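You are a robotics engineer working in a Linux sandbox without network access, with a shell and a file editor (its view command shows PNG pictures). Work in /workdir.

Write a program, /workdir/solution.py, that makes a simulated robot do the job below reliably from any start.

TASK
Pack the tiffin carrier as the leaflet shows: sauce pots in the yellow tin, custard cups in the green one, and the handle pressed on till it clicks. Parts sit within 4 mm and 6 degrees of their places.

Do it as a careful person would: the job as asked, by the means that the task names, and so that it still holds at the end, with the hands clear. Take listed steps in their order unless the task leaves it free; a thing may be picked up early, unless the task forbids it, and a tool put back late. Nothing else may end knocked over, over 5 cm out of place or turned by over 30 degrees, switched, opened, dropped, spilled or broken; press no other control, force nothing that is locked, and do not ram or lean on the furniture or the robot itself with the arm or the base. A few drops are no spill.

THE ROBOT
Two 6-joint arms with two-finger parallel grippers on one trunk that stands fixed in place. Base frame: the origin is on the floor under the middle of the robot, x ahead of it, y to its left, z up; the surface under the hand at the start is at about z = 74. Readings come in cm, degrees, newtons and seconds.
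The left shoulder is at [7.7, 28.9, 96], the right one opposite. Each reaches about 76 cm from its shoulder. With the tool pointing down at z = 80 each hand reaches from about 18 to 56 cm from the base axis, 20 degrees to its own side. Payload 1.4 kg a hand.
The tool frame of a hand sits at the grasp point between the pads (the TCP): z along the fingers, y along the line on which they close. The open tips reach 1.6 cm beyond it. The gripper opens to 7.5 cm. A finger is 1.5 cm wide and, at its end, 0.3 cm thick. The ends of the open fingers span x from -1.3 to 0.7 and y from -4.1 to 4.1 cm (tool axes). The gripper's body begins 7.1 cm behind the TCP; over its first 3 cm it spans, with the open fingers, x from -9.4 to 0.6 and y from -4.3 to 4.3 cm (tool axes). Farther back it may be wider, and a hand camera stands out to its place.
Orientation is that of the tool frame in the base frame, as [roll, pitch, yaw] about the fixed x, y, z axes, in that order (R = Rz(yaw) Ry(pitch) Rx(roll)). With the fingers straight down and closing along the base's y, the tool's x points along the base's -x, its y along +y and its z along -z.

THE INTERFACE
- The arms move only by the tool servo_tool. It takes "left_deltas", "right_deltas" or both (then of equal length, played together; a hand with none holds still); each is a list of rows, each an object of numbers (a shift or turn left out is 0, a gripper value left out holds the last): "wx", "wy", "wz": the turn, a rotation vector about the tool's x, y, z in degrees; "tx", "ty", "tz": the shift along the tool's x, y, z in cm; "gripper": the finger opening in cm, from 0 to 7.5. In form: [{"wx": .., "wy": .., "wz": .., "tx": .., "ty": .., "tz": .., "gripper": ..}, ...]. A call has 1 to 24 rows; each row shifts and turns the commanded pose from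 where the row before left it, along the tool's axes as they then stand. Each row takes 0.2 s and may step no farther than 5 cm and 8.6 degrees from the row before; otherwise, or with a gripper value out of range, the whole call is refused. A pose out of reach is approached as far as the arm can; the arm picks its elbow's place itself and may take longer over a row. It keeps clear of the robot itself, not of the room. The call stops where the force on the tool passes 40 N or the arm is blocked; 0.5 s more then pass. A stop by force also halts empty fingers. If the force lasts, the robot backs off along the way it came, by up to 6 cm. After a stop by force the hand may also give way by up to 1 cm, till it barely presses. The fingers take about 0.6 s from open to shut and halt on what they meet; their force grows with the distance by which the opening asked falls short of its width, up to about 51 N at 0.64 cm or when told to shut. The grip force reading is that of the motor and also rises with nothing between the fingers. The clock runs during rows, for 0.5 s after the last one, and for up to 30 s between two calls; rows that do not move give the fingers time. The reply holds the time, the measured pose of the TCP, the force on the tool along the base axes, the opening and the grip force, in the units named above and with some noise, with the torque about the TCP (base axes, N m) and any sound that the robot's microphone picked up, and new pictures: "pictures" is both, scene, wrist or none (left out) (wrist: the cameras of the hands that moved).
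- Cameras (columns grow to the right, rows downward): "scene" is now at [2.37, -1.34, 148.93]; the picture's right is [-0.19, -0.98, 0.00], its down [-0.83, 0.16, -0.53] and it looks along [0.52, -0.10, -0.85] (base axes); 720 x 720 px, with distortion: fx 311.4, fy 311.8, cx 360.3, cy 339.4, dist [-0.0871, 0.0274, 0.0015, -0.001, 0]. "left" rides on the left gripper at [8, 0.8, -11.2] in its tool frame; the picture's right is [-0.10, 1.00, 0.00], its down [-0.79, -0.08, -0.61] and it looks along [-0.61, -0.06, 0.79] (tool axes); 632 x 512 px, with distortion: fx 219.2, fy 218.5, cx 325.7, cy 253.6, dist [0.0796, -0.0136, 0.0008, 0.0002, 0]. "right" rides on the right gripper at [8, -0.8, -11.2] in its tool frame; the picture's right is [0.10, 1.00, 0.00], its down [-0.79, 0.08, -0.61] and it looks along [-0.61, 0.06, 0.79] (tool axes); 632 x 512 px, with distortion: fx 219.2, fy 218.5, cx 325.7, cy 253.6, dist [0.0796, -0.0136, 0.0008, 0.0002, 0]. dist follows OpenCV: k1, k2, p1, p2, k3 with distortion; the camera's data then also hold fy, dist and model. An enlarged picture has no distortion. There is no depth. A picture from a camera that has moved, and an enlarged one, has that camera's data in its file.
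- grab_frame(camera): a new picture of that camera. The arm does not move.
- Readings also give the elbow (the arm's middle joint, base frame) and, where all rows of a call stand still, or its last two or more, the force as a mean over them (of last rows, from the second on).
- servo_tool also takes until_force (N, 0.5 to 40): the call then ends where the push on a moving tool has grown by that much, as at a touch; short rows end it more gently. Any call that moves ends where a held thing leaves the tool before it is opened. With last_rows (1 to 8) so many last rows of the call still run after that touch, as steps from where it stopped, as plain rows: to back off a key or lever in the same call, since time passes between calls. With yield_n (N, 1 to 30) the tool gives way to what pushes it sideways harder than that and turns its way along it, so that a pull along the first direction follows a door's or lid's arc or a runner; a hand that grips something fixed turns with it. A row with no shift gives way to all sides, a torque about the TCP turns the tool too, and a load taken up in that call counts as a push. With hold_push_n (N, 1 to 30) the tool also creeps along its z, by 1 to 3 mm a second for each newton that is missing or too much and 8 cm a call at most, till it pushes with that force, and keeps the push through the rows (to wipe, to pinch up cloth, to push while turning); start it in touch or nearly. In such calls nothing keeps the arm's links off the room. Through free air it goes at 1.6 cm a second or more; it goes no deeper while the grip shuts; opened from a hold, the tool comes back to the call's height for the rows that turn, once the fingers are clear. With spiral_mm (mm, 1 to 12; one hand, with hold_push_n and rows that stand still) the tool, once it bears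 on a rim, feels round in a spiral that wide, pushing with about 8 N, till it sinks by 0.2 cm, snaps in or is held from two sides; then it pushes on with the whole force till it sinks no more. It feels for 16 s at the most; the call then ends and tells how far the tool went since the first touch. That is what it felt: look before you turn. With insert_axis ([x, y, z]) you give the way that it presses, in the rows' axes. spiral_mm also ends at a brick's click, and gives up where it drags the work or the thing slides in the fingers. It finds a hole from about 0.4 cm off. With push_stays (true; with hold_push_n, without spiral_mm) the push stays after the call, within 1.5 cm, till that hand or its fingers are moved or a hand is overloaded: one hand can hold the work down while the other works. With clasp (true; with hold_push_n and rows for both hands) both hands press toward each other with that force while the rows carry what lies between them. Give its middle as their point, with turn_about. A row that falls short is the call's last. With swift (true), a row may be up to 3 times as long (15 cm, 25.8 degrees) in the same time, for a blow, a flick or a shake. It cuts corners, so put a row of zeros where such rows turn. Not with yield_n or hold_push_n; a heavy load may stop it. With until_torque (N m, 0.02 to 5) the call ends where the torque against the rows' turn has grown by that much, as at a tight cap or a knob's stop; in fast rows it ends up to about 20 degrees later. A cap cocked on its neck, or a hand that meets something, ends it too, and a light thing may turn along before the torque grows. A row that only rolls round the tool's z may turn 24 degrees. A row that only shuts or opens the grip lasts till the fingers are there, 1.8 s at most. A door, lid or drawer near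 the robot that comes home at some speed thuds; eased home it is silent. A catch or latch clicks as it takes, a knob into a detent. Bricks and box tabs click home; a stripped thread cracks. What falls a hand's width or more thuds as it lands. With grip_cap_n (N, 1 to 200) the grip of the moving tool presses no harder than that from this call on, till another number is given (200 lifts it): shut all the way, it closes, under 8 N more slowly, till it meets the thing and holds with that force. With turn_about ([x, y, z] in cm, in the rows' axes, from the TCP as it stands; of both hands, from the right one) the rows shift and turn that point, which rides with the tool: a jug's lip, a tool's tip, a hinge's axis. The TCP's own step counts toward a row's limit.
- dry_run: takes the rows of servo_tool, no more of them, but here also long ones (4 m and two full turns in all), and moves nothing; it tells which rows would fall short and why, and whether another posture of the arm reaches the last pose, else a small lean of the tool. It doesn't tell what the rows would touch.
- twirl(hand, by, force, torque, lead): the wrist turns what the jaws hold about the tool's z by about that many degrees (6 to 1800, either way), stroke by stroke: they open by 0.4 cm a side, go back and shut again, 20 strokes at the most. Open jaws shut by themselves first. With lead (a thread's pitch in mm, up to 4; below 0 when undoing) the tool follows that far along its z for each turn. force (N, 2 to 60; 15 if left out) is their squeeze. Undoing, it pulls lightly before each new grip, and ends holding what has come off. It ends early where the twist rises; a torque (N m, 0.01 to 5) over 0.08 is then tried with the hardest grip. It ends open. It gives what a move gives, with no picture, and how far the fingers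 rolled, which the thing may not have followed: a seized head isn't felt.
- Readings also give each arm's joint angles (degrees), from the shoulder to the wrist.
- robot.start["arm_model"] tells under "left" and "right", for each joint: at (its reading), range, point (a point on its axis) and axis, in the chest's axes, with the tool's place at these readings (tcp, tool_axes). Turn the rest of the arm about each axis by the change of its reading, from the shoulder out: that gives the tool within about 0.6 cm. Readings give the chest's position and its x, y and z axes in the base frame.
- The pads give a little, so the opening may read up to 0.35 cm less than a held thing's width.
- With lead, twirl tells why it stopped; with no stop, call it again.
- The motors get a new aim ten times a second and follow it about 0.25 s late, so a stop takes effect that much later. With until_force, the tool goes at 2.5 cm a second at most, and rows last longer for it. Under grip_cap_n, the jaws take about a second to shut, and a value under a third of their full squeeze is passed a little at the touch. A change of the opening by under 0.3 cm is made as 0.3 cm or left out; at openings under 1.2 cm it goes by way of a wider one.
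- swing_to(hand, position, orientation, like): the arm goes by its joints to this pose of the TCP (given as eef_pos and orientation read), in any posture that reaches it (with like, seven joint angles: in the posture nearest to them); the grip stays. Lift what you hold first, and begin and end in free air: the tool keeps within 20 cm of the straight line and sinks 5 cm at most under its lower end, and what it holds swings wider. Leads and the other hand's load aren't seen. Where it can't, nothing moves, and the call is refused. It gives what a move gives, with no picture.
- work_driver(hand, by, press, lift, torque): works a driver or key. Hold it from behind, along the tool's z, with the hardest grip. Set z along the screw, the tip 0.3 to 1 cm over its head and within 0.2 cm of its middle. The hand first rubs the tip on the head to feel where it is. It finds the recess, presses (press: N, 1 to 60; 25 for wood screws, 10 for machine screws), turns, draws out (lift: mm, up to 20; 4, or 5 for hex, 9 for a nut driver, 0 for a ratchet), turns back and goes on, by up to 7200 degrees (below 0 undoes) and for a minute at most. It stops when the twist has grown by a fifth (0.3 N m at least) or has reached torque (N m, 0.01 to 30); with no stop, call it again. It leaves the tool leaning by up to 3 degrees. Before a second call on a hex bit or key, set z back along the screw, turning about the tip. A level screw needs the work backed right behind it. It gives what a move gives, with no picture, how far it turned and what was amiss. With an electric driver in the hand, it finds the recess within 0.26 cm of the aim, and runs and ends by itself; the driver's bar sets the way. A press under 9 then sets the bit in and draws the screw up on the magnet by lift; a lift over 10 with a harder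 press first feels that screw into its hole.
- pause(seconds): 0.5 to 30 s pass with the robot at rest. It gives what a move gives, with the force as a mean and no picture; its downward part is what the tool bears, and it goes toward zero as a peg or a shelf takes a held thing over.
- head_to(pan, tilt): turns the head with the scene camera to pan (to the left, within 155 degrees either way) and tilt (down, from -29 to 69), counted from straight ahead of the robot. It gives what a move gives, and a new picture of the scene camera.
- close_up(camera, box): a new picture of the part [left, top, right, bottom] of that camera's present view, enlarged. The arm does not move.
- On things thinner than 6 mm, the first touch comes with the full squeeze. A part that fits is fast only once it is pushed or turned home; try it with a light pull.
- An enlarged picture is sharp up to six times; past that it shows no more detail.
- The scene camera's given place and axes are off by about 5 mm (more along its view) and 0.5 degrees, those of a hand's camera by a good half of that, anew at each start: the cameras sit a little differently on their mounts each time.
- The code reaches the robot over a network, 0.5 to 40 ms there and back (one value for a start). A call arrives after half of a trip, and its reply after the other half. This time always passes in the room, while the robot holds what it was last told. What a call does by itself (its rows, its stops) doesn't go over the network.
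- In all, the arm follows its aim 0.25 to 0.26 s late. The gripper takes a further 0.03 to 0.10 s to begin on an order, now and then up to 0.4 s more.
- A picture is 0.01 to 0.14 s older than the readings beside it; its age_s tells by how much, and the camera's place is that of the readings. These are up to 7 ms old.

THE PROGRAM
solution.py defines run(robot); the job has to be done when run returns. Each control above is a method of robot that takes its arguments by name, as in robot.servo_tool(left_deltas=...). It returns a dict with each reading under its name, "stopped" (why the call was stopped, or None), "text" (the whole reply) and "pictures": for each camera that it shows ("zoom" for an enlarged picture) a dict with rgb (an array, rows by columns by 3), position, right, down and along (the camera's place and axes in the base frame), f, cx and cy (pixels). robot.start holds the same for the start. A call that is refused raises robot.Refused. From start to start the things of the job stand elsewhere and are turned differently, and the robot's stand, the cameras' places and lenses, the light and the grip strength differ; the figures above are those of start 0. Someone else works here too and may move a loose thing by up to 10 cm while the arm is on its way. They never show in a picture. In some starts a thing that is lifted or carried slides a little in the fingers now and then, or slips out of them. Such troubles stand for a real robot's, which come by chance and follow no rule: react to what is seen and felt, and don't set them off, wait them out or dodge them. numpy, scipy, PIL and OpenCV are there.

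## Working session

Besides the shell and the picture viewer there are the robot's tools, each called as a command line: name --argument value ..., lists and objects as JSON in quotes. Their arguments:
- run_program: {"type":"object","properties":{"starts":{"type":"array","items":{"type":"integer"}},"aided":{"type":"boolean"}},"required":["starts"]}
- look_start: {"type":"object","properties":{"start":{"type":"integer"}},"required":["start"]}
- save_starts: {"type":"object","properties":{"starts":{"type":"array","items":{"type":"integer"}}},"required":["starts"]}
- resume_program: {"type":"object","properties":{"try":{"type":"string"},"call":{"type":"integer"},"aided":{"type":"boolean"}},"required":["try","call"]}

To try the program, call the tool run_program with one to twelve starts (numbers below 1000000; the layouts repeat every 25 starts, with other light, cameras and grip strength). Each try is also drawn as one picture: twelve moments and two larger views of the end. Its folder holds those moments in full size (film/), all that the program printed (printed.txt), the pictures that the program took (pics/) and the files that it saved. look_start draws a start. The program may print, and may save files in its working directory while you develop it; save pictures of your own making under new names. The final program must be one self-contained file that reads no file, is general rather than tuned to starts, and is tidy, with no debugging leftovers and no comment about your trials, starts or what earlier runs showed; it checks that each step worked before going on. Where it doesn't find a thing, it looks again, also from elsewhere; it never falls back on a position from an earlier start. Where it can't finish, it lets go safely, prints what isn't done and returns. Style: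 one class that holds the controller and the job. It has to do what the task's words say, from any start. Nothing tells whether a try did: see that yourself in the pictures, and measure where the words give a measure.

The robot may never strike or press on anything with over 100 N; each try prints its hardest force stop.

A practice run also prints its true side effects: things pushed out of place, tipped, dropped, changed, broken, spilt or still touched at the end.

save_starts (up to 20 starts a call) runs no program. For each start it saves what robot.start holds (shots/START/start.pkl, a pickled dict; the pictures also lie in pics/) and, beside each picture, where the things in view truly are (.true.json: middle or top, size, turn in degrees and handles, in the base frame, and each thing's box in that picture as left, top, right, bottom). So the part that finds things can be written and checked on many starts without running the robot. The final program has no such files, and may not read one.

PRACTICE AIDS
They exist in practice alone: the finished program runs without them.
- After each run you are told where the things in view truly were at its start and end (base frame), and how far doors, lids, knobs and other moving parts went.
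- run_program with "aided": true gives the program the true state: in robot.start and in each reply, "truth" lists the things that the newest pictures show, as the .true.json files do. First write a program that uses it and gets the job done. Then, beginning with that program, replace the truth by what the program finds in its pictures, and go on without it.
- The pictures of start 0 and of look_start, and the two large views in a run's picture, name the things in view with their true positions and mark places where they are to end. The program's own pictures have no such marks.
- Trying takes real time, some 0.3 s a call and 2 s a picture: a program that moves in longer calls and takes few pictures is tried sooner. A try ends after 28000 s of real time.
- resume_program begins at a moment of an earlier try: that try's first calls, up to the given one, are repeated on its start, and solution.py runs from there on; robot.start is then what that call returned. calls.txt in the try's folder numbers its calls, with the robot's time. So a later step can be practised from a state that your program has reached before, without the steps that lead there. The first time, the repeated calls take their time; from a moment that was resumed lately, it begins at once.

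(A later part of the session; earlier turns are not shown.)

```bash
cd /workdir; cat src/3_matching.py src/4_motion.py
```

```text
# ---------------------------------------------------------------- matching models with pictures

def picture_pose(picture):
    return pose(np.c_[picture["right"], picture["down"], picture["along"]], picture["position"])


def pixels(picture, points):
    """Where points, given in the camera's frame, show in the picture."""
    depth = np.maximum(points[..., 2], 0.1)
    x, y = points[..., 0] / depth, points[..., 1] / depth
    if picture.get("dist") is not None:
        k1, k2, p1, p2, k3 = picture["dist"]
        r2 = x * x + y * y
        gain = 1 + r2 * (k1 + r2 * (k2 + r2 * k3))
        x, y = x * gain + 2 * p1 * x * y + p2 * (r2 + 2 * x * x), y * gain + p1 * (r2 + 2 * y * y) + 2 * p2 * x * y
    return np.stack([picture["f"] * x + picture["cx"], picture.get("fy", picture["f"]) * y + picture["cy"]], -1)


def sample(image, uv):
    uv = uv.astype(np.float32)
    return cv2.remap(image, uv[..., 0], uv[..., 1], cv2.INTER_LINEAR, borderMode=cv2.BORDER_REPLICATE)


def view_of(picture, name, camera):
    """An undistorted picture, smoothed for finding edges, with its camera's name and pose in the world."""
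    image = cv2.GaussianBlur(picture["rgb"].astype(np.float32), (0, 0), 0.9)
    return {"image": image, "name": name, "camera": camera, **{key: picture[key] for key in ("f", "cx", "cy")}}


def stitch(pictures):
    """One picture made of close-ups that were taken from the same camera pose."""
    f = pictures[0]["f"]
    lows = np.array([-np.array([p["cx"], p["cy"]]) * f / p["f"] for p in pictures])
    highs = lows + [(np.array(p["rgb"].shape[1::-1]) - 1) * f / p["f"] for p in pictures]
    size = (highs.max(0) - lows.min(0)).astype(int)
    rgb = None
    for picture, low in zip(pictures, lows - lows.min(0)):
        warp = np.c_[np.eye(2) * f / picture["f"], low]
        border = cv2.BORDER_REPLICATE if rgb is None else cv2.BORDER_TRANSPARENT
        rgb = cv2.warpAffine(picture["rgb"], warp, tuple(size), dst=rgb, borderMode=border)
    return {"rgb": rgb, "f": f, "cx": -lows[:, 0].min(), "cy": -lows[:, 1].min()}


def hidden(points, eye, model):
    """Which points a model hides from the eye, both given in the model's frame; a camera's own housing hides none."""
    out = np.zeros(len(points), bool)
    way, far = unit(eye - points), norm(eye - points, axis=1)
    for index, planes in enumerate(model["solids"]):
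        if (planes[:, :3] @ eye + planes[:, 3]).max() < 1.5:
            continue
        rate = way @ planes[:, :3].T
        crossing = -(points @ planes[:, :3].T + planes[:, 3] + 0.03) / np.where(abs(rate) < 1e-9, 1e-9, rate)
        leave = np.where(rate >= 0, crossing, np.inf)
        enter = np.maximum(np.where(rate < 0, crossing, -np.inf).max(1), 0)
        hit = np.minimum(leave.min(1), far) - enter > 0.05
        if index in model["bowls"]:
            hit &= (enter > 0) | (planes[leave.argmin(1), 2] < 0.99)
        out |= hit
    return out


def unhidden(eye, points, blockers):
    """Which world points lie behind none of the blockers, pairs of model and pose."""
    ok, rays = np.ones(len(points), bool), unit(points - eye)
    for model, place in blockers:
        offset = apply(place, model["centre"]) - eye
        near = ok & (offset @ offset - (rays @ offset) ** 2 < (model["size"] + 0.5) ** 2)
        if near.any():
            back = inv(place)
            ok[near] = ~hidden(apply(back, points[near]), apply(back, eye), model)
    return ok


def in_sight(view, points, blockers):
    """Which world points lie inside the picture and behind none of the blockers."""
    seen = apply(inv(view["camera"]), points)
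    uv = pixels(view, seen)
    ok = (seen[:, 2] > 1) & (uv > 3).all(1) & (uv < np.array(view["image"].shape[1::-1]) - 4).all(1)
    ok[ok] = unhidden(view["camera"][:3, 3], points[ok], blockers)
    return ok


def outline(view, model, place, blockers=()):
    """The model's edge samples that show in the view: world points, pixels, normals in the picture, contrasts."""
    edges = model["edges"]
    tangents, radii = edges[:, 3:6], edges[:, 6:7]
    to_eye = apply(inv(place), view["camera"][:3, 3]) - edges[:, :3]
    across = to_eye - tangents * (to_eye * tangents).sum(1, keepdims=True)
    share = np.clip(radii / norm(across, axis=1, keepdims=True), 0, 1)
    across = unit(across)
    points = apply(place, edges[:, :3] + radii * (share * across + np.sqrt(1 - share ** 2) * np.cross(tangents, across)))
    ok = edges[:, 8] * (np.cross(tangents, Z) * to_eye).sum(1) >= 0
    ok[ok] = in_sight(view, points[ok], [(model, place), *blockers])
    points, to_camera = points[ok], inv(view["camera"])
    uv = pixels(view, apply(to_camera, points))
    ahead = pixels(view, apply(to_camera, points + 0.01 * tangents[ok] @ place[:3, :3].T))
    return points, uv, unit(ahead - uv + 1e-9)[:, ::-1] * [-1, 1], edges[ok, 7]


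def edge_strength(gradient, contrast):
    return np.where(contrast != 0, np.maximum(contrast * gradient.mean(-1), 0), np.sqrt((gradient ** 2).mean(-1)))


def nearest_edges(view, uv, normals, contrasts, reach):
    """For each sample, the offset along its normal to the likeliest edge within reach pixels, and a weight."""
    offsets = np.arange(-reach - 2, reach + 3)
    rays = uv[:, None] + offsets[:, None] * normals[:, None]
    sideways = normals[:, None, ::-1] * [1.5, -1.5]
    profile = sum(sample(view["image"], rays + s * sideways) for s in (-1, 0, 1)) / 3
    strength = edge_strength((profile[:, 2:] - profile[:, :-2]) / 2, contrasts[:, None])
    before, peak, after = strength[:, :-2], strength[:, 1:-1], strength[:, 2:]
    weight = np.where((peak >= before) & (peak > after) & (peak > 2), peak / (peak + 8), 0)
    best = np.arange(len(uv)), (weight * np.exp(-(offsets[2:-2] / reach) ** 2)).argmax(1)
    fraction = 0.5 * (before - after)[best] / np.minimum((before - 2 * peak + after)[best], -1e-6)
    return offsets[2:-2][best[1]] + np.clip(fraction, -0.5, 0.5), weight[best]


def slide(view, model, place, radius, blockers=()):
    """Slides the model across the view, by up to radius, to where its outline meets the most edges."""
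    _, uv, normals, contrasts = outline(view, model, place, blockers)
    if not len(uv):
        return place
    ray = apply(inv(view["camera"]) @ place, model["centre"])
    reach = radius * view["f"] / max(ray[2], 1)
    step = max(2, round(reach / 22))
    steps = np.arange(-round(reach / step), round(reach / step) + 1) * step
    if step not in view:
        view[step] = np.gradient(cv2.GaussianBlur(view["image"], (0, 0), 0.6 * step), axis=(0, 1))
    down, right = view[step]
    score = np.zeros((len(steps), len(steps)))
    for (u, v), normal, contrast in zip(np.round(uv).astype(int), normals, contrasts):
        window = np.ix_(np.clip(v + steps, 0, down.shape[0] - 1), np.clip(u + steps, 0, down.shape[1] - 1))
        strength = edge_strength(normal[0] * right[window] + normal[1] * down[window], contrast)
        score += strength / (strength + 10 / step)
    row, column = np.unravel_index(score.argmax(), score.shape)
    moved = np.array([steps[column], steps[row], 0]) * ray[2] / view["f"]
    return shift(view["camera"][:3, :3] @ moved) @ place


def fit(view, model, guess, spread, blockers=(), reaches=(10, 7, 5, 3, 3), start=None):
    """Fits the model's edges to the view, near a guess whose six errors have the given spread.

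    Blur makes a thing look a little larger or smaller than it is, so its size is a seventh unknown.
    Returns the pose, the share of edge samples that were met and the information that the view holds on the pose.
    """
    place = guess if start is None else start
    prior = np.diag(1 / np.r_[spread, SIZE_ERROR] ** 2)
    for reach in reaches:
        points, uv, normals, contrasts = outline(view, model, place, blockers)
        if len(points) < 20:
            return guess, 0.0, np.zeros((6, 6))
        offsets, weights = nearest_edges(view, uv, normals, contrasts, reach)
        seen = apply(inv(view["camera"]), points)
        slope = np.c_[normals, -(normals * seen[:, :2]).sum(1) / seen[:, 2]] * view["f"] / seen[:, 2:]
        slope = slope @ view["camera"][:3, :3].T
        levers = points - apply(place, model["centre"])
        jacobian = np.c_[slope, np.radians(np.cross(levers, slope)), (levers * slope).sum(1)]
        pull, step = prior @ np.r_[change(place, guess, model["centre"]), 0], np.zeros(7)
        for scale in (reach / 2, reach / 4, reach / 5):
            trust = weights / (1 + ((offsets - jacobian @ step) / scale) ** 2) ** 2 / (reach / 3) ** 2
            information = jacobian.T @ (trust[:, None] * jacobian)
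            step = np.linalg.solve(information + prior, jacobian.T @ (trust * offsets) + pull)
        place = changed(place, step[:6], model["centre"])
    information -= np.outer(information[6], information[6]) / (information[6, 6] + prior[6, 6])
    met = (abs(offsets - jacobian @ step) < 1.2) & (weights > 0.2)
    return place, met.sum() / max(len(met), 45), information[:6, :6]


def best_fit(view, model, guess, spread, radius, blockers, tries):
    """The best of several fits that start at various poses within a radius of the guess."""
    scale = view["f"] / norm(apply(guess, model["centre"]) - view["camera"][:3, 3])
    reaches = [reach for reach in (22, 15, 10) if reach <= 0.5 * radius * scale] + [7, 5, 3, 3]
    best, scatter = fit(view, model, guess, spread, blockers, reaches), np.random.default_rng(0)
    for attempt in range(tries):
        if best[1] > 0.75:
            break
        around, share, slack = (best[0], 0.2, 0.4) if attempt % 2 else (guess, 0.5 if attempt else 0, 1)
        start = changed(around, scatter.normal(0, np.multiply(spread, share)), model["centre"])
        if attempt % 4 < 2:
            start = slide(view, model, start, slack * radius, blockers)
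        best = max(best, fit(view, model, guess, spread, blockers, reaches, start), key=lambda found: found[1])
    return best


def agreement(view, model, place, blockers=()):
    """How well the model's edges lie on edges of the view, from 0 to 1, without any fitting."""
    _, uv, normals, contrasts = outline(view, model, place, blockers)
    if len(uv) < 20:
        return 0.0
    offsets, weights = nearest_edges(view, uv, normals, contrasts, 4)
    return np.mean(weights * np.exp(-(offsets / 3) ** 2))


def peaks(score, apart, count):
    """Rows and columns of the highest maxima of a score that lie apart from each other."""
    score = score.copy()
    for _ in range(count):
        row, column = np.unravel_index(score.argmax(), score.shape)
        yield row, column
        cv2.circle(score, (int(column), int(row)), int(apart), float(score.min()), -1)


def circle_score(image, radius):
    """For each pixel, how much of a circle of this radius around it lies on edges."""
    down, across = np.gradient(cv2.GaussianBlur(image, (0, 0), 1.0), axis=(0, 1))
    score = np.zeros(image.shape[:2], np.float32)
    for angle in np.linspace(0, np.pi, 18, endpoint=False):
        c, s = math.cos(angle), math.sin(angle)
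        strength = np.sqrt(((c * down + s * across) ** 2).mean(-1))
        for sign in (-1, 1):
            score += np.roll(strength / (strength + 6), (round(sign * radius * c), round(sign * radius * s)), (0, 1))
    return score


def body_of(pieces):
    """A hand, with what it holds, as convex pieces for measuring gaps and for hiding things."""
    solids = [solid(piece) for piece in pieces]
    corners = np.vstack(pieces)
    centre = (corners.min(0) + corners.max(0)) / 2
    return {"solids": solids, "bowls": (), "planes": np.vstack(solids), "corners": corners, "centre": centre,
            "firsts": np.cumsum([0] + [len(planes) for planes in solids[:-1]]),
            "size": norm(corners - centre, axis=1).max(), "low": corners.min(0) - 3, "high": corners.max(0) + 3}


def gap(body, tool, cloud):
    """The gap between a body at a tool pose and a cloud of points, up to 3."""
    points = (cloud - tool[:3, 3]) @ tool[:3, :3]
    points = points[((points > body["low"]) & (points < body["high"])).all(1)]
    if not len(points):
        return 3.0
    heights = body["planes"][:, :3] @ points.T + body["planes"][:, 3:]
    return min(3.0, np.maximum.reduceat(heights, body["firsts"]).min())


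class TiffinPacker:
    """The arms' controller and the job. A step that goes wrong raises RuntimeError and is then tried anew."""

    def __init__(self, robot):
        self.robot = robot
        self.reply = robot.start
        self.lenses = dict(robot.start["pictures"])
        self.shapes = {"frame": frame_shape(), "rice tin": tin_shape(False), "tin": tin_shape(True),
                       "pot": pot_shape(), "cup": cup_shape(), "lid": lid_shape(), "handle": handle_shape(),
                       "board": board_shape(), "covered tin": tin_shape(False, True),
                       "link": body_of([drum(4.3, -3, FOREARM + 3)])}
        self.bodies = {}
        self.arms = {}
        for hand in SIDE:
            read = self.read_joints(hand)
            self.arms[hand] = {
                "aim": read, "way": np.ones(6), "friction": np.ones(6), "opening": 7.5,
                "mount": inv(forward(hand, read)) @ picture_pose(self.lenses[hand]),
                "error": np.zeros(9), "covariance": np.diag([2.0] * 3 + [3.0] * 3 + [0.7] * 3) ** 2, "seen at": None}
        self.levelling = np.eye(4)
        self.table = 74.0
        self.table_edge = np.array([30.0, -62.0])
        self.backdrop = np.zeros((0, 3))
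        self.places = {}
        self.packed = {}
        self.held = None
        self.attempts = []
        self.daring = 0.0
        self.sounds = ""

    # ------------------------------------------------------------ moving the arms

    def read_joints(self, hand):
        rotation = Rotation.from_euler("xyz", self.reply[hand + "_orientation"], degrees=True).as_matrix()
        q = backward(hand, pose(rotation, self.reply[hand + "_eef_pos"]))
        return np.delete(self.reply[hand + "_joint angles"], 2) if q is None else q

    def tool(self, hand, q=None):
        """Where the tool truly is at these joint readings, or at the present ones."""
        error = self.arms[hand]["error"]
        return shift(error[6:]) @ forward(hand, (self.read_joints(hand) if q is None else q) + error[:6])

    def joints(self, hand, tool):
        """The joint readings that put the tool truly at a pose; None where the arm cannot."""
        error = self.arms[hand]["error"]
        q = backward(hand, shift(-error[6:]) @ tool)
        if q is None:
            return None
        q -= error[:6]
        return q if ((q > JOINT_MIN) & (q < JOINT_MAX)).all() else None

    def jacobian(self, hand, point, q=None):
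        """How a point of the tool shifts, and how the tool turns, for a degree of each joint."""
        q = self.read_joints(hand) if q is None else q
        return np.column_stack([change(self.tool(hand, q), self.tool(hand, q + step), point) for step in np.eye(6)])

    def servo(self, hand, rows, **options):
        self.reply = self.robot.servo_tool(**{hand + "_deltas": rows}, **options)
        self.sounds += self.reply.get("heard", "")
        trouble = self.reply["stopped"] or self.reply.get(hand + " hand out of reach, approached as far as the arm can")
        if trouble:
            self.arms[hand]["aim"] = self.read_joints(hand)
            if "left the tool" in trouble:
                self.held = None
            raise RuntimeError(f"the {hand} arm was stopped: {trouble}")

    def aim(self, hand, aims, **options):
        """Sends the arm's aim through these joint angles, in rows of an allowed length."""
        arm, todo, rows = self.arms[hand], [*aims, aims[-1]], []
        last = arm["aim"]
        while todo:
            step = change(np.eye(4), inv(forward(hand, last)) @ forward(hand, todo[0]))
            if norm(step[:3]) > 4.5 or norm(step[3:]) > 8:
                todo.insert(0, (last + todo[0]) / 2)
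                continue
            rows.append(dict(zip(("tx", "ty", "tz", "wx", "wy", "wz"), step.tolist())))
            last = todo.pop(0)
            if len(rows) == 24 or not todo:
                self.servo(hand, rows, **options)
                arm["aim"], rows = last, []

    def follow(self, hand, path, **options):
        """Takes the joint readings along a path, leading each joint by what its friction holds back."""
        arm, aims = self.arms[hand], []
        reached = self.read_joints(hand)
        lead = np.clip(arm["aim"] - reached, -8, 8)
        for target in path:
            turning = (target - reached) * arm["way"] < -0.06
            arm["way"] = np.where(turning, -arm["way"], arm["way"])
            lead = lead + turning * arm["way"] * arm["friction"] * dead_band(target)
            reached = np.where((target - reached) * arm["way"] > 0, target, reached)
            aims.append(np.clip(reached + lead, JOINT_MIN - [5, 5, 10, 0, 5, 0], JOINT_MAX))
        self.aim(hand, aims, **options)

    def line(self, hand, start, end, step=1.0):
        """The joint path along a straight line between two tool poses; None where it leaves the arm's reach."""
        whole = change(start, end)
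        count = max(1, math.ceil(max(norm(whole[:3]), norm(whole[3:]) / 3) / step))
        path = [self.joints(hand, changed(start, whole * k / count)) for k in range(1, count + 1)]
        return None if any(q is None for q in path) else path

    def go_straight(self, hand, end, step=1.0, **options):
        path = self.line(hand, self.tool(hand), end, step)
        if path is None:
            raise RuntimeError(f"the {hand} arm cannot reach its aim")
        self.follow(hand, path, **options)

    def nudge(self, hand, rest, jacobian):
        """Makes a small correction with those joints whose sticking spoils it least, and learns their friction."""
        arm, before = self.arms[hand], self.read_joints(hand)
        steps = [np.linalg.pinv(jacobian * used) @ rest for used in itertools.product((0, 1), repeat=6)]

        def spoilt(step):
            slip = STICK_SLIP * (abs(step) > 1e-6) * np.where(step * arm["way"] < 0, 1.6, 1) + 0.1 * abs(step)
            return norm(rest - jacobian @ step) ** 2 + norm(jacobian * slip) ** 2

        step, way = min(steps[1:], key=spoilt), arm["way"]
        self.follow(hand, [before + step])
        short = (before + step - self.read_joints(hand)) * arm["way"] * (way != arm["way"])
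        arm["friction"] = np.clip(arm["friction"] + 0.6 * short / dead_band(before), 0.4, 1.6)

    def mouth(self):
        """The height, on the held part, at which it first meets its place."""
        return LUG_BOTTOM if self.held["name"] in TINS else 0.0

    def settle(self, hand, end, tolerance):
        """Corrects the tool's pose until it, or the part it holds, is within the tolerance."""
        point = apply(self.held["hold"], Z * self.mouth()) if self.held else np.zeros(3)
        weights = np.array([1, 1, 0.7, 0.05, 0.05, 0.1])
        tolerance *= 1 + max(STRETCHED - self.read_joints(hand)[2], 0) / 12
        for _ in range(6):
            rest = weights * change(self.tool(hand), end, point)
            if norm(rest) < tolerance:
                break
            if norm(rest) > 1:
                self.go_straight(hand, end, 1.5)
            else:
                self.nudge(hand, rest, weights[:, None] * self.jacobian(hand, point))

    def set_opening(self, hand, opening):
        self.arms[hand]["opening"] = opening
        if abs(self.reply[hand + "_opening"] - opening) > 0.15:
            self.servo(hand, [{"gripper": opening}] * 2, grip_cap_n=200)

    # ------------------------------------------------------------ finding a clear way

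    def model(self, name):
        return self.shapes[KIND[name]]

    def book(self, name, place):
        """Makes a part one with the frame, at a pose against it; None takes it out again."""
        self.packed = {key: value for key, value in {**self.packed, name: place}.items() if value is not None}
        self.places.pop(name, None)
        top = max([0] + [SEATS[key] for key in self.packed if key in SEATS])
        parts = [(self.model(key), value) if value[2, 3] > top - 0.5 or key == "lid"
                 else (self.shapes["covered tin"], value)
                 for key, value in self.packed.items() if key in SEATS or value[2, 3] > top]
        self.shapes["frame"] = assembly([(frame_shape(), np.eye(4))] + parts)

    def unbook(self, name):
        """Makes a packed part a thing of its own again."""
        place = self.places["frame"] @ self.packed[name]
        self.book(name, None)
        self.places[name] = place

    def standing(self, *but):
        """Name and pose of every known thing that is not in a hand; what is packed counts as part of the frame."""
        return [(name, place) for name, place in self.places.items() if name not in but]

    def cloud(self, *but):
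        return np.vstack([self.backdrop] + [apply(place, self.model(name)["cloud"])
                                            for name, place in self.standing(*but)])

    def body(self, hand, opening):
        key = hand, round(opening, 1)
        if key not in self.bodies:
            self.bodies[key] = body_of(hand_pieces(*key))
        return self.bodies[key]

    @staticmethod
    def clearance(hand, body, tool, cloud):
        return min(gap(body, tool, cloud), motor_gap(hand, tool, cloud))

    def room_gaps(self, body, tool):
        """A body's gaps to the table and to the wall beside the table."""
        low = apply(tool, body["corners"]).min(0)
        return low[2] - self.table, low[1] - (self.table_edge[1] - 3)

    def own_gap(self, hand, q):
        """A hand's gap, at these joint readings, to the plate that carries the arms and to its own arm's column."""
        corners = self.body(hand, 4.0)["corners"]
        x, y, z = apply(forward(hand, q), corners[corners[:, 2] > -14]).T
        column = np.hypot(x - shoulder(hand)[0], y - shoulder(hand)[1]) - COLUMN_RADIUS
        return min(np.maximum(x - PLATE_FRONT, z - PLATE_TOP).min(), column.min())

    def sweep(self, hand, start, end):
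        """A joint path between two tool poses that keeps a held part upright."""
        a, b = self.joints(hand, start), self.joints(hand, end)
        count = math.ceil(max(norm(start[:3, 3] - end[:3, 3]) / 2, abs(b - a).max() / 5, 1))
        path = []
        for share in (1 - np.cos(np.arange(1, count + 1) * np.pi / count)) / 2:
            q = a + share * (b - a)
            if self.held and self.held["name"] != "handle":
                tool = self.tool(hand, q)
                up = unit((1 - share) * start[2, :3] + share * end[2, :3])
                q = self.joints(hand, changed(tool, np.r_[0, 0, 0, np.degrees(np.cross(tool[:3, :3] @ up, Z))]))
                if q is None:
                    return None
            path.append(q)
        return path

    def raised(self, hand, tool, height):
        """The tool pose raised by a height, and drawn in towards the shoulder where the reach demands it."""
        inward = unit((shoulder(hand) - tool[:3, 3]) * [1, 1, 0])
        for back in (0, 3, 6, 10, 15) if height else (0,):
            via = shift(height * Z + back * inward) @ tool
            if self.joints(hand, shift(-inward * (height > 0)) @ via) is not None:
                return via
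        return None

    def route(self, hand, end, margin, detours):
        """The joint path to a tool pose that best keeps the margin: up, across and down; None if there is none."""
        start, cloud = self.tool(hand), self.cloud()
        pieces = hand_pieces(hand, self.arms[hand]["opening"])
        if self.held:
            pieces += [apply(self.held["hold"], piece) for piece in self.model(self.held["name"])["pieces"]]
        body = body_of(pieces)

        def room(tool):
            return min(self.clearance(hand, body, tool, cloud), *self.room_gaps(body, tool))

        tightest = min(room(start), room(end), 1.0) - 0.5

        def price(path):
            total = 0.0 if path else math.inf
            for q in path or ():
                clear = room(self.tool(hand, q))
                if clear < tightest:
                    return math.inf
                total += 10 * max(margin - clear, 0) ** 3 + 10 * max(2 - self.own_gap(hand, q), 0) ** 3
                total += (max(q[2] - 140, 0) / 5) ** 2
            return total

        def ways_out(tool):
            for height in (0, 4, 8, 13, 19):
                top = self.raised(hand, tool, height)
                up = None if top is None else self.line(hand, tool, top, 1.5)
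                cost = height + price(up)
                for aside in [np.zeros(3), *detours] if cost < math.inf else ():
                    onward = self.line(hand, top, shift(aside) @ top, 1.5) if aside.any() else []
                    if onward is not None:
                        yield cost + (norm(aside) + price(onward) if onward else 0), shift(aside) @ top, up + onward

        least, best = math.inf, None
        pairs = sorted(itertools.product(ways_out(start), ways_out(end)), key=lambda pair: pair[0][0] + pair[1][0])
        for (up_cost, top, up), (down_cost, over, down) in pairs[:300]:
            if up_cost + down_cost >= least:
                break
            across = self.sweep(hand, top, over)
            cost = up_cost + down_cost + price(across)
            if cost < least:
                least, best = cost, up + across + down[-2::-1] + [self.joints(hand, end)]
        return best

    def travel(self, hand, end, margin=2.5):
        path = self.route(hand, end, margin, ()) or self.route(hand, end, margin, hoops(12, (0, 7), count=6))
        if path is None:
            raise RuntimeError(f"the {hand} arm has no clear way")
        self.follow(hand, path)

    def park(self, hand, swing=0.0):
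        """Takes an empty hand out of the scene camera's sight."""
        q = PARKED + [swing, 0, 0, 0, 0, 0]
        if abs(self.read_joints(hand) - q).max() > 5:
            self.travel(hand, self.tool(hand, q))
```

```bash
cd /workdir; cat src/5_seeing.py
```

```text
    # ------------------------------------------------------------ looking

    def close_up(self, camera, box):
        return self.robot.close_up(camera=camera, box=[int(edge) for edge in box])["pictures"]["zoom"]

    def camera_pose(self, camera):
        if camera in SIDE:
            return self.tool(camera) @ self.arms[camera]["mount"]
        return self.levelling @ picture_pose(self.lenses["scene"])

    def view(self, camera, points, margin):
        """A close-up that shows these world points and a margin around them."""
        lens, place = self.lenses[camera], self.camera_pose(camera)
        seen = apply(inv(place), points)
        size = np.array(lens["rgb"].shape[1::-1])
        uv = np.clip(pixels(lens, np.c_[np.clip(seen[:, :2] / seen[:, 2:], -1.4, 1.4), np.ones(len(seen))]), 0, size)
        span = uv.max(0) - uv.min(0) + 2 * margin * lens["f"] / np.median(seen[:, 2])
        half = size * np.clip((span / size).max(), 1 / 4 if camera in SIDE else 1 / 6, 0.95) / 2
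        middle = np.clip((uv.min(0) + uv.max(0)) / 2, half, size - half)
        return view_of(self.close_up(camera, np.r_[middle - half, middle + half]), camera, place)

    def table_view(self):
        """The whole table as the scene camera sees it."""
        corners = [[x, y, self.table + z] for x, z in ((19, 0), (74, 8), (55, 22)) for y in (-68, -10, 52)]
        uv = pixels(self.lenses["scene"], apply(inv(self.camera_pose("scene")), np.array(corners)))
        size = self.lenses["scene"]["rgb"].shape[1]
        low, high = np.maximum(uv.min(0), 0), np.minimum(uv.max(0), size - 1)
        side = int(high[1] - low[1])
        lefts = np.linspace(low[0], high[0] - side, math.ceil((high[0] - low[0]) / side))
        pictures = [self.close_up("scene", [left, low[1], left + side, low[1] + side]) for left in lefts]
        return view_of(stitch(pictures), "scene", self.camera_pose("scene"))

    def blockers(self, name):
        """Whatever may hide the named thing."""
        found = [(self.body(hand, self.reply[hand + "_opening"]), self.tool(hand)) for hand in SIDE]
        found += [(self.shapes["link"], link) for hand in SIDE for link in link_poses(hand, self.read_joints(hand))]
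        found += [(self.model(other), place) for other, place in self.standing(name)]
        if self.held and self.held["name"] != name:
            found.append((self.model(self.held["name"]), self.held_pose()))
        return found

    def exposure(self, hand, tool, name, place):
        """The share of a part's upper half that a hand's camera, at a tool pose, sees past the other things."""
        model, eye = self.model(name), (tool @ self.arms[hand]["mount"])[:3, 3]
        points = apply(place, model["cloud"][::len(model["cloud"]) // 24])
        points = points[points[:, 2] > apply(place, model["centre"])[2]]
        return np.mean(unhidden(eye, points, [(self.model(other), there) for other, there in self.standing(name)]))

    def held_pose(self):
        return self.tool(self.held["hand"]) @ self.held["hold"]

    def match(self, view, name, guess, spread, radius, tries=20):
        """The best fit of a thing within a radius of a guess: pose, quality and information."""
        return best_fit(view, self.model(name), guess, spread, radius, self.blockers(name), tries)

    def quality(self, view, name, place):
        """How well a thing fits the view at just this pose."""
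        return fit(view, self.model(name), place, [0.003] * 3 + [0.03] * 3, self.blockers(name), (3, 3))[1]

    def calibrate_camera(self, hand):
        """Finds how a hand's camera sits on its mount, from the outline of the fingers."""
        arm = self.arms[hand]
        for opening in (4.0, 6.0, 2.5):
            self.set_opening(hand, opening)
            fingers = finger_outline(self.reply[hand + "_opening"])
            view = view_of(self.close_up(hand, [205, 175, 445, 369]), hand, arm["mount"])
            start = slide(view, fingers, np.eye(4), 0.8)
            place, quality, _ = fit(view, fingers, np.eye(4), [0.3] * 3 + [0.2] * 3, start=start)
            if quality > 0.5:
                arm["mount"] = inv(place) @ arm["mount"]
                return

    def learn(self, hand, miss, information, point):
        """Updates a hand's joint errors from how far off it was seen to be at a world point (a Kalman step)."""
        arm, q = self.arms[hand], self.read_joints(hand)
        if arm["seen at"] is not None:
            moved = norm(q - arm["seen at"])
            drift = min(moved, 0.15) + min(0.012 * moved, 0.8)
            arm["covariance"] = arm["covariance"] + np.diag([drift] * 6 + [drift / 6] * 3) ** 2
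        arm["seen at"] = q
        jacobian = np.c_[self.jacobian(hand, apply(inv(self.tool(hand)), point)), np.eye(6, 3)]
        floor = np.diag([0.04] * 3 + [0.3] * 3) ** 2
        information = np.linalg.solve(np.eye(6) + information / 6 @ floor, information / 6)
        arm["covariance"] = inv(inv(arm["covariance"]) + jacobian.T @ information @ jacobian)
        arm["error"] = arm["error"] + arm["covariance"] @ jacobian.T @ information @ miss

    def sight(self, hand, name, radius, view=None):
        """Finds a standing thing with a hand's camera and learns from it where the hand truly is."""
        model, place = self.model(name), self.places[name]
        view = view or self.view(hand, apply(place, model["cloud"]), radius)
        seen, quality, information = self.match(view, name, place, [radius] * 3 + [2 * radius] * 3, radius)
        miss = change(seen, place, model["centre"])
        if quality < 0.5 or norm(miss[:3]) > 1.5 * radius:
            return False
        self.learn(hand, miss, information, apply(place, model["centre"]))
        return True

    def check_hold(self):
        """Measures how the held part lies in the fingers; the old measure stands unless a new one fits better."""
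        hand, name = self.held["hand"], self.held["name"]
        if self.exposure(hand, self.tool(hand), name, self.held_pose()) < 0.5:
            return
        view = self.view(hand, apply(self.held_pose(), self.model(name)["cloud"]), 2.0)
        seen = self.held_pose()
        quality = self.quality(view, name, seen) if self.held["measured"] else 0.0
        for enough, spread, radius in ((0.75, [0.7] * 3 + [5] * 3, 1.2), (0.6, [1.5] * 3 + [12] * 3, 2.5)):
            if quality < enough:
                slid = self.match(view, name, self.held_pose(), spread, radius)
                seen, quality = slid[:2] if slid[1] > quality + 0.08 else (seen, quality)
        if quality < 0.42:
            raise RuntimeError(f"the {name} does not lie in the fingers as it should")
        self.held.update(hold=inv(self.tool(hand)) @ seen, measured=True)

    def sight_held(self, view):
        """Finds the held part in a scene view and learns from it where the hand truly is."""
        name, expected = self.held["name"], self.held_pose()
        centre = self.model(name)["centre"]
        seen, quality, information = self.match(view, name, expected, [0.7] * 3 + [2] * 3, 1.2)
        if quality > 0.55:
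            self.learn(self.held["hand"], change(expected, seen, centre), information, apply(expected, centre))
        return quality > 0.55

    # ------------------------------------------------------------ surveying the table

    def on_plane(self, view, point, height):
        """Where the ray from the view's camera through a point meets a height above the table."""
        eye = view["camera"][:3, 3]
        return eye + (point - eye) * (self.table + height - eye[2]) / (point[..., 2:] - eye[2])

    def top_view(self, view):
        """The view laid out on the table's plane, with each pixel's colour against the table's."""
        grid = np.stack(np.meshgrid(np.arange(16, 82, CELL), np.arange(-80, 62, CELL), [self.table],
                                    indexing="ij"), -1)[:, :, 0]
        uv = pixels(view, apply(inv(view["camera"]), grid))
        shown = ((uv > 0) & (uv < view["image"].shape[1::-1])).all(-1)
        image = sample(view["image"], uv)
        middle = shown & (abs(grid[..., 0] - 46) < 16) & (abs(grid[..., 1] + 5) < 50)
        wood = np.median(image[middle if middle.any() else shown], axis=0)
        return {"grid": grid, "image": image, "wood": wood, "tint": self.tint(image, wood), "shown": shown}

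    @staticmethod
    def tint(rgb, wood):
        """Red over green, green over blue and brightness, as logarithms and against the table's."""
        ratio = np.log((rgb + 8) / (wood + 8))
        return np.stack([ratio[..., 0] - ratio[..., 1], ratio[..., 1] - ratio[..., 2], ratio.mean(-1)], -1)

    def unexplained(self, view, top):
        """The pixels of a top view that show none of the known things."""
        free = top["shown"].astype(np.uint8)
        for name, place in self.standing("peg board"):
            for piece in self.model(name)["pieces"]:
                cells = (self.on_plane(view, apply(place, piece), 0) - top["grid"][0, 0])[:, 1::-1] / CELL
                hull = cv2.convexHull(np.round(cells).astype(np.int32))
                cv2.fillConvexPoly(free, hull, 0)
                cv2.polylines(free, [hull], True, 0, 7)
        return free > 0

    def looks_like(self, view, top, name, place):
        """Whether the colour of a large round thing at a pose is that of the named one."""
        if name == "frame" and self.packed:
            return True
        points = apply(place, hoops(5.52, (2, 3, 4)) if name in TINS else hoops(4, [1.0 if name == "lid" else 0.56]))
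        points = points[in_sight(view, points, [(self.model(name), place)] + self.blockers(name))]
        if len(points) < 5:
            return False
        rgb = sample(view["image"], pixels(view, apply(inv(view["camera"]), points))[None])[0]
        red, yellow, bright = np.median(self.tint(rgb, top["wood"]), axis=0)
        if name not in TINS:
            return red < -0.1 and bright > 0.2
        return name == ("yellow tin" if yellow > 0.27 and red > -0.3 else "green tin" if yellow > -0.12 else "blue tin")

    def resting_fit(self, view, name, guess, tries):
        """Fits a thing that stands on the table."""
        guess, spread = shift([*guess[:2, 3], self.table]) @ turn(Z, yaw(guess)), [1, 1, 0.05, 0.1, 0.1, 10]
        return self.match(view, name, guess, spread, 1.0, tries)[:2]

    def find_large(self, view, top, names):
        """Looks for the frame, the tins or the lid among the circles of their size in the top view."""
        tops = {"rice tin": 4.9, "tin": 4.9, "lid": 0.87}
        tops["frame"] = max([0.55] + [place[2, 3] + tops[KIND[name]] for name, place in self.packed.items()
                                      if KIND[name] in tops])
        free = cv2.dilate(self.unexplained(view, top).astype(np.uint8), np.ones((15, 15), np.uint8))
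        for cell in peaks(circle_score(top["image"], 5.53 / CELL) * free, 5.53 / CELL, 7):
            found = []
            for name in (name for name in names if name not in self.places):
                model, height = self.model(name), tops[KIND[name]]
                guess = shift(self.on_plane(view, top["grid"][cell], height) - Z * height)
                if name != "lid":
                    guess = max((guess @ turn(Z, angle) for angle in range(0, 360 if self.packed else 180, 4)),
                                key=lambda place: agreement(view, model, place))
                place, quality = self.resting_fit(view, name, guess, 1)
                if quality > 0.62 and self.looks_like(view, top, name, place):
                    found.append((quality, name, place))
            if found:
                _, name, place = max(found, key=lambda entry: entry[0])
                self.places[name] = place

    def find_small(self, view, top, name):
        """Looks by its colour for a pot or cup, which may stand either way up or lie on its side."""
        red, bright = top["tint"][..., 0], top["tint"][..., 2]
        colour = red > 0.15 if KIND[name] == "pot" else (red < -0.1) & (bright > 0.2) & ~self.wide_pale(view, top)
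        colour = np.float32(colour & self.unexplained(view, top) & self.on_table(top))
        score = cv2.GaussianBlur(colour, (0, 0), 8) - cv2.GaussianBlur(colour, (0, 0), 24)
        ways = [(0, 0), (0, 180)] + list(itertools.product(range(0, 360, 20), ON_ITS_SIDE[KIND[name]]))
        for cell in (cell for cell in peaks(score, 3 / CELL, 5) if score[cell] > 0.2):
            spot = self.on_plane(view, top["grid"][cell], 1.5) - 1.5 * Z
            near, least = self.view(view["name"], spot + hoops(3, (0, 3)), 1.5), 0.58
            for heading, tilt in ways:
                guess = resting(self.model(name), spot, heading, tilt)
                place, quality, _ = self.match(near, name, guess, [1, 1, 0.05, 1, 1, 10], 1.0, 2 if tilt else 8)
                if quality - 0.05 * bool(tilt) > least:
                    self.places[name], least = place, quality - 0.05 * bool(tilt)
                if least > 0.8:
                    break
            if name in self.places:
                return

    @staticmethod
    def templates(evidence, top, strokes, width, angles):
        """The likeliest poses on the table's plane of a figure, drawn in strokes of a width, in the evidence."""
        evidence, scores = cv2.resize(evidence.astype(np.float32), None, fx=0.5, fy=0.5), []
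        for angle in angles:
            figure = np.zeros((81, 81), np.float32)
            for stroke in strokes:
                cells = apply(turn(Z, angle), np.c_[stroke, np.zeros(len(stroke))])[:, 1::-1] / 0.3 + 40
                cv2.polylines(figure, [np.round(cells).astype(np.int32)], False, 1, round(width / 0.3))
            figure = cv2.GaussianBlur(figure, (0, 0), 1) - cv2.GaussianBlur(figure, (0, 0), 3 + width)
            scores.append(cv2.filter2D(evidence, -1, figure, borderType=cv2.BORDER_CONSTANT))
        best = np.argmax(scores, axis=0)
        return [shift(top["grid"][2 * row, 2 * column]) @ turn(Z, angles[best[row, column]])
                for row, column in peaks(np.max(scores, axis=0), 20, 4)]

    def on_table(self, top):
        return (top["grid"][..., :2] > self.table_edge + 0.5).all(-1) & (top["grid"][..., 1] < LEFTMOST)

    def find_handle(self, view, top):
        """Looks for the handle by its bright metal, lying on its side or standing."""
        pale, bright = (cv2.morphologyEx(channel, cv2.MORPH_TOPHAT, np.ones((15, 15), np.uint8))
                        for channel in (-top["tint"][..., 0], top["tint"][..., 2]))
        metal = np.clip(pale - 0.05, 0, 0.2) * np.clip(bright - 0.1, 0, 0.5) * (top["tint"][..., 0] < -0.1)
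        metal *= self.unexplained(view, top) & self.on_table(top) & ~self.wide_pale(view, top)
        strokes = [[(-7.7, 0), (7.7, 0)]] + [[(6.8 * s, 0), (6.8 * s, 1.3)] for s in (-1, 1)]
        strokes += [[(5.7 * s, 0), (5.7 * s, -2.8), (4.3 * s, -3.3)] for s in (-1, 1)]
        model, blockers, best = self.model("handle"), self.blockers("handle"), (None, 0.5)
        for spot in self.templates(metal, top, strokes, 0.6, range(0, 360, 5)):
            for flip, roll, height in ((0, 90, 1.0), (0, 90, 1.8), (180, 90, 1.4), (0, 0, 2.0)):
                bar = pose(spot[:3, :3], self.on_plane(view, spot[:3, 3], height + 0.4) - 0.4 * Z)
                guess = bar @ turn(Z, flip) @ turn(X, roll) @ shift(-1.5 * Z)
                found = fit(view, model, guess, [1, 1, 0.5, 5, 5, 8], blockers, start=slide(view, model, guess, 1.2, blockers))
                best = max(best, found[:2], key=lambda entry: entry[1])
        if best[0] is not None:
            self.places["handle"] = self.lying_fit(view, best[0])[0]

    def lying_fit(self, view, guess):
        """Fits the handle, which may lean on other things but cannot reach below the table."""
        model = self.model("handle")
        place, quality, _ = self.match(view, "handle", guess, [1, 1, 0.3, 5, 5, 8], 1.0, 8)
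        points = apply(place, model["cloud"])
        lowest = points[points[:, 2].argmin()]
        return shift(self.on_plane(view, lowest, max(lowest[2] - self.table, 0)) - lowest) @ place, quality

    def find_board(self, view, top):
        """Looks for the peg board, which is yellower and lighter than the table."""
        evidence = np.clip(top["tint"][..., 1] + 0.4 * top["tint"][..., 2], -0.1, 0.4) * (top["tint"][..., 0] > -0.15)
        evidence *= self.unexplained(view, top) & self.on_table(top)
        found = [self.resting_fit(view, "peg board", pose(spot[:3, :3], self.on_plane(view, spot[:3, 3], 1) - Z), 4)
                 for spot in self.templates(evidence, top, [[(-6.5, 0), (6.5, 0)]], 4.5, range(0, 180, 5))]
        place, quality = max(found, key=lambda entry: entry[1])
        if quality > 0.62:
            self.places["peg board"] = place

    def wide_pale(self, view, top):
        """The pixels of wide pale surfaces that are none of the parts: the leaflet, the floor and the walls."""
        pale = (top["tint"][..., 0] < -0.15) & (top["tint"][..., 2] > 0.35) & self.unexplained(view, top)
        pale = cv2.morphologyEx(pale.astype(np.uint8), cv2.MORPH_CLOSE, np.ones((5, 5), np.uint8))
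        _, labels, stats, _ = cv2.connectedComponentsWithStats(pale)
        return cv2.dilate(((stats[labels, cv2.CC_STAT_AREA] > 2500) & (labels > 0)).astype(np.uint8), np.ones((5, 5))) > 0

    def find_room(self, view, top):
        """Finds the table's near and right edges, and the foot of the leaflet that stands behind the parts."""
        xs, ys = top["grid"][:, 0, 0], top["grid"][0, :, 1]
        inside = np.min([place[:2, 3] - 2 for _, place in self.standing()] + [[33, -52]], axis=0)
        profiles = np.median(top["tint"][:, abs(ys + 10) < 55], axis=1), np.median(top["tint"][xs > 32], axis=0)
        for axis, (along, tint) in enumerate(zip((xs[:-6], ys[:-6]), profiles)):
            step = abs(tint[:-6] - tint[6:]) @ [2, 2, 1]
            self.table_edge[axis] = along[(step > 0.25) & (along < inside[axis])].max(initial=along[0])
        pale = self.wide_pale(view, top) & (top["grid"][..., 0] > 55) & self.on_table(top)
        feet = np.array([top["grid"][pale[:, column].argmax(), column] for column in range(0, pale.shape[1], 7)
                         if pale[:, column].any()]).reshape(-1, 3)
        self.backdrop = np.vstack([feet + [0.3 * z, 0, z] for z in np.arange(0, 26, 1.5)])

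    def level(self):
        """Takes the tilt out of the scene camera's pose and finds the table's height, from the standing parts."""
        found = []
        for name in ("frame", *TINS):
            if name in self.places:
                view = self.view("scene", apply(self.places[name], self.model(name)["cloud"]), 1.0)
                place, quality, _ = self.match(view, name, self.places[name], [1.5] * 3 + [1] * 3, 1.0)
                if quality > 0.7:
                    found.append(place)
        if len(found) > 1:
            up = unit(np.median([place[:3, 2] for place in found], axis=0))
            eye = self.camera_pose("scene")[:3, 3]
            self.levelling = shift(eye) @ turn(np.cross(up, Z), math.degrees(1)) @ shift(-eye)
            self.table = np.median([(self.levelling @ place)[2, 3] for place in found])

    def detect(self, view):
        """Looks in a view for the things whose places are not known."""
        top = self.top_view(view)
        large = [name for name in self.missing() if name in ("frame", *TINS, "lid")]
        if large:
            self.find_large(view, top, large)
        if not len(self.backdrop):
            self.find_room(view, top)
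        for name in self.missing():
            if KIND[name] in HOLDER:
                self.find_small(view, top, name)
        if "handle" in self.missing():
            self.find_handle(view, top)
        if "peg board" in self.missing():
            self.find_board(view, top)

    def missing(self):
        return [name for name in KIND if name not in self.places and name not in self.packed]
```

```bash
cd /workdir; cat src/6_planning.py
```

```text
    # ------------------------------------------------------------ choosing grasps and places

    def slots(self, name):
        """The poses, against the frame, where a part belongs."""
        if name == "lid":
            return [shift([*self.packed["green tin"][:2, 3], SEATS[name]])]
        if name in SEATS:
            return [shift(Z * SEATS[name])]
        slots = [self.packed[HOLDER[KIND[name]]] @ shift([s * SLOT_X, 0, TIN_FLOOR]) for s in (-1, 1)]
        others = [*self.packed.values(), *(inv(self.places["frame"]) @ place for _, place in self.standing(name))]
        return [slot for slot in slots if all(norm((slot - other)[:3, 3]) > 1.5 for other in others)]

    def stances(self, name, spot, tilt):
        """The poses in which a part may be left on a spot of the table, tipped by so much; the handle lies flat."""
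        if name == "handle":
            lying = shift(0.9 * Z) @ turn(X, 88) @ shift(-2.9 * Z)
            return [shift(spot) @ turn(Z, angle) @ lying for angle in range(0, 360, 45)]
        if KIND[name] in HOLDER and tilt:
            return [resting(self.model(name), spot, angle, tilt) for angle in range(0, 360, 30 if tilt < 150 else 360)]
        step = 30 if len(self.model(name)["turns"]) == 2 else 180
        return [shift(spot) @ turn(Z, angle) for angle in range(0, 180, step)]

    def at_frame(self, name, place):
        """Whether a part at this pose is on, in or over the frame."""
        return name != "frame" and "frame" in self.places and norm(
            apply(place, self.model(name)["centre"])[:2] - self.places["frame"][:2, 3]) < 5.0

    def rise(self, name, place):
        """How far a part has to go straight up from a place before it is free."""
        if not self.at_frame(name, place):
            return 1.5 if name == "frame" else 3.0
        top = ROD_TOP
        if KIND[name] in HOLDER:
            top = max([0] + [self.packed[tin][2, 3] + TIN_RIM for tin in TINS if tin in self.packed])
        return max(1.5, self.table + top + 1.2 - (apply(place, self.model(name)["cloud"])[:, 2].min()))

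    def depth(self, name, place, tool, back):
        """How far a tool has to draw back along a direction before its fingertips are clear of a part."""
        return max(0, (apply(place, self.model(name)["cloud"]) @ back).max() - apply(tool, 1.6 * Z) @ back)

    def strain(self, hand, tool):
        """A cost that grows as a pose takes the arm near its limits."""
        q = self.joints(hand, tool)
        if q is None:
            return math.inf
        slack, room = np.minimum(q - JOINT_MIN, JOINT_MAX - q), self.own_gap(hand, q)
        if slack.min() < 2.5 or room < 0.8:
            return math.inf
        twist = ((q[4] - 90) / 60) ** 2 + (q[5] / 170) ** 2
        limits = 2 * (np.maximum(1 - slack / [10, 10, 35, 12, 25, 16], 0) ** 2).sum()
        return limits + twist + (max(STRETCHED - q[2], 0) / 8) ** 2 + max(2.5 - room, 0) ** 2

    def access(self, hand, name, place, grasp, cloud):
        """How to get at a part at a place with a grasp: cost, the fingers' opening and the direction to draw back."""
        tool, rise = place @ grasp["tool"], self.rise(name, place)
        best, least_gap = {"cost": math.inf}, (-0.1 if self.held or self.at_frame(name, place) else 0.25) - self.daring
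        level_jaws = abs(tool[2, 1]) < 0.35
        if tool[2, 2] > 0.1 or KIND[name] in HOLDER and (tool[2, 2] > -0.3 or not level_jaws):
            return best
        strain = max(self.strain(hand, shift(Z * z) @ tool) for z in (-0.5, 0, rise))
        if strain == math.inf:
            return best
        strain += 8 * max(0.6 - self.exposure(hand, tool, name, place), 0)
        if self.held:
            strain += abs(self.joints(hand, tool) - self.read_joints(hand))[4:].sum() / 150
        own = apply(place, self.model(name)["cloud"])
        for play, penalty in ((grasp["play"], 0), (grasp["play"] / 2, 5 if self.held else 0.8)):
            body = self.body(hand, grasp["width"] + 2 * play)
            floor, wall = self.room_gaps(body, tool)
            if floor < least_gap - 0.1 or wall < 1 or penalty + strain > best["cost"]:
                break
            lifted = min(self.clearance(hand, body, shift(Z * z) @ tool, cloud)
                         for z in np.linspace(0, rise, 2 + int(rise / 2.5)))
            for back in [Z] * int(level_jaws) + [-tool[:3, 2]] if lifted > least_gap else ():
                way = [shift(back * d) @ tool for d in np.linspace(0, self.depth(name, place, tool, back) + 2.5, 5)]
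                tight = min(lifted, *(self.clearance(hand, body, step, cloud) for step in way[1:]))
                if tight > least_gap and min(gap(body, step, own) for step in way[:-1]) > 0.05:
                    cost = (max(strain, self.strain(hand, way[-1])) + 2 * max(1.8 - tight, 0) ** 2
                            + 8 * max(0.5 - tight, 0) + 4 * max(0.5 - floor, 0) + penalty + grasp["cost"] / 2)
                    if cost < best["cost"]:
                        best = {"cost": cost, "place": place, "opening": grasp["width"] + 2 * play, "back": back}
        return best

    def options(self, hand, name, places, grasp_list):
        """For each grasp that works at one of the places, by its index, the best access."""
        found, cloud = {}, self.cloud(name)
        for index, grasp in grasp_list.items():
            best = min((self.access(hand, name, place @ turn(Z, angle), grasp, cloud)
                        for place in places for angle in self.model(name)["turns"]), key=lambda entry: entry["cost"])
            if best["cost"] < math.inf:
                found[index] = best
        return found

    def free_spots(self, name, preference):
        """Points of the table where a part has room, with their costs, the cheapest first."""
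        others = self.cloud(name)
        others = others[others[:, 2] < self.table + 8, :2]
        radius = norm(self.model(name)["cloud"][:, :2], axis=1).max()
        tall, spots = self.places.get("frame", np.eye(4))[:2, 3], []
        for x, y in itertools.product(np.arange(self.table_edge[0] + radius + 4, 56, 2), np.arange(-46, 30, 2.0)):
            room = norm(others - [x, y], axis=1).min() - radius
            if room > 0.5:
                crowding = max(5 - room, 0) ** 2 / 6 + max(18 - norm(tall - [x, y]), 0) ** 2 / 16
                spots.append((preference(np.array([x, y, self.table])) + crowding, x, y))
        return [(cost, np.array([x, y, self.table])) for cost, x, y in sorted(spots)]

    def plan(self, name, goals):
        """The cheapest way to bring a part to one of the goals: hand, grasp, how it is taken, and where it is left.

        Where no one grasp serves both ends well, the part is first left on a free spot of the table.
        """
        tilt = tipped(self.places[name]) if KIND[name] in HOLDER else 0
        grasp_list = dict(enumerate((righting_grasps if tilt or tipped(goals[0]) else grasps)(KIND[name])))
        taking = {hand: self.options(hand, name, [self.places[name]], grasp_list) for hand in SIDE}
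        leaving = {hand: self.options(hand, name, goals, grasp_list) for hand in SIDE}

        def cheapest(first, second):
            return min(((first[hand][index]["cost"] + second[hand][index]["cost"]
                         + self.attempts.count((name, hand, index)), hand, index) for hand in SIDE
                        for index in first[hand] if index in second[hand]), default=(math.inf, None, None))

        least, hand, index = cheapest(taking, leaving)
        best = hand, index, goals
        ends = sum(min((way["cost"] for hand in SIDE for way in found[hand].values()), default=math.inf)
                   for found in (taking, leaving))
        if least > ends + REGRASP_COST + 1:
            spots = self.free_spots(name, lambda spot: sum(max(norm((spot - shoulder(hand))[:2]) - 42, 0) ** 2 / 80
                                                           for hand in SIDE if taking[hand] or hand == "right"))
            for spot_cost, place in ((cost, place) for cost, spot in spots[:40:4] for place in self.stances(name, spot, tilt)):
                if ends + spot_cost + REGRASP_COST + 0.5 > least:
                    break
                there = {hand: self.options(hand, name, [place], {index: grasp_list[index] for index in grasp_list
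                                                                  if index in taking[hand] or index in leaving[hand]})
                         for hand in SIDE}
                cost, hand, index = cheapest(taking, there)
                cost += cheapest(there, leaving)[0] + spot_cost + REGRASP_COST
                if cost < least:
                    least, best = cost, (hand, index, [place])
        if least == math.inf:
            self.daring = min(self.daring + 0.2, 0.4)
            raise RuntimeError(f"no grasp brings the {name} to its place")
        hand, index, goals = best
        self.attempts.append((name, hand, index))
        return hand, grasp_list[index], taking[hand][index], goals

    def righting_goals(self, name):
        """Poses on free spots in which a tipped pot or cup is one step nearer to upright."""
        here = self.places[name]
        spots = self.free_spots(name, lambda spot: norm(spot - here[:3, 3]) / 12 + min(
            abs(norm((spot - shoulder(hand))[:2]) - 38) for hand in SIDE) / 4)
        tilt = max(lean(here) - RIGHTING_STEP, 0)
        return [place for _, spot in spots[:20:4] for place in self.stances(name, spot, tilt)]

    def pressing_grasp(self):
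        """The hand, grasp and access with which a push down on the resting handle bends the wrist least."""
        place, cloud, found = self.places["handle"], self.cloud("handle"), []
        for hand, roll, tilt, angle in itertools.product(SIDE, range(-15, 16, 5), (0, 8, 15), (0, 180)):
            grasp = handle_grasp(roll, tilt)
            way = self.access(hand, "handle", place @ turn(Z, angle), grasp, cloud)
            if way["cost"] < math.inf:
                levers = self.jacobian(hand, np.zeros(3), self.joints(hand, way["place"] @ grasp["tool"]))[2, 3:]
                found.append((way["cost"] + 20 * norm(levers) + self.attempts.count(("press", hand)), hand, grasp, way))
        if not found:
            raise RuntimeError("no hand reaches the handle from above")
        _, hand, grasp, way = min(found, key=lambda entry: entry[0])
        self.attempts.append(("press", hand))
        return hand, grasp, way

    def awkwardness(self, frame):
        """How badly a pose of the frame suits the right arm, which wants it at mid reach with the rods abreast."""
        x, y = (frame[:3, 3] - shoulder("right"))[:2]
        azimuth = math.degrees(math.atan2(y, x))
        askew = (yaw(frame) - azimuth) % 180 - 90
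        return ((math.hypot(x, y) - 43) / 3.5) ** 2 + (askew / 16) ** 2 + ((azimuth - 28) / 30) ** 2

    def frame_goals(self):
        """Better poses for the frame, the best first; none if it stands well enough."""
        here, others = self.places["frame"], self.cloud("frame")
        body = body_of([drum(5.5, 0, 6)] + [drum(1.1, 0, 6, s * ROD_X) for s in (-1, 1)])
        found = []
        for azimuth, reach, askew in itertools.product(range(-10, 60, 2), np.arange(39, 48, 1.0), (-12, -6, 0, 6, 12)):
            spot = shoulder("right") + apply(turn(Z, azimuth), reach * X)
            place = shift([*spot[:2], self.table]) @ turn(Z, azimuth + 90 + askew)
            room = gap(body, place, others)
            if room > 1.2 and spot[0] > self.table_edge[0] + 8:
                found.append((self.awkwardness(place) + (3 - room) ** 2 + norm((place - here)[:2, 3]) / 12, place))
        found.sort(key=lambda entry: entry[0])
        return [place for cost, place in found[:60:6] if cost + 1.0 < self.awkwardness(here)]
```

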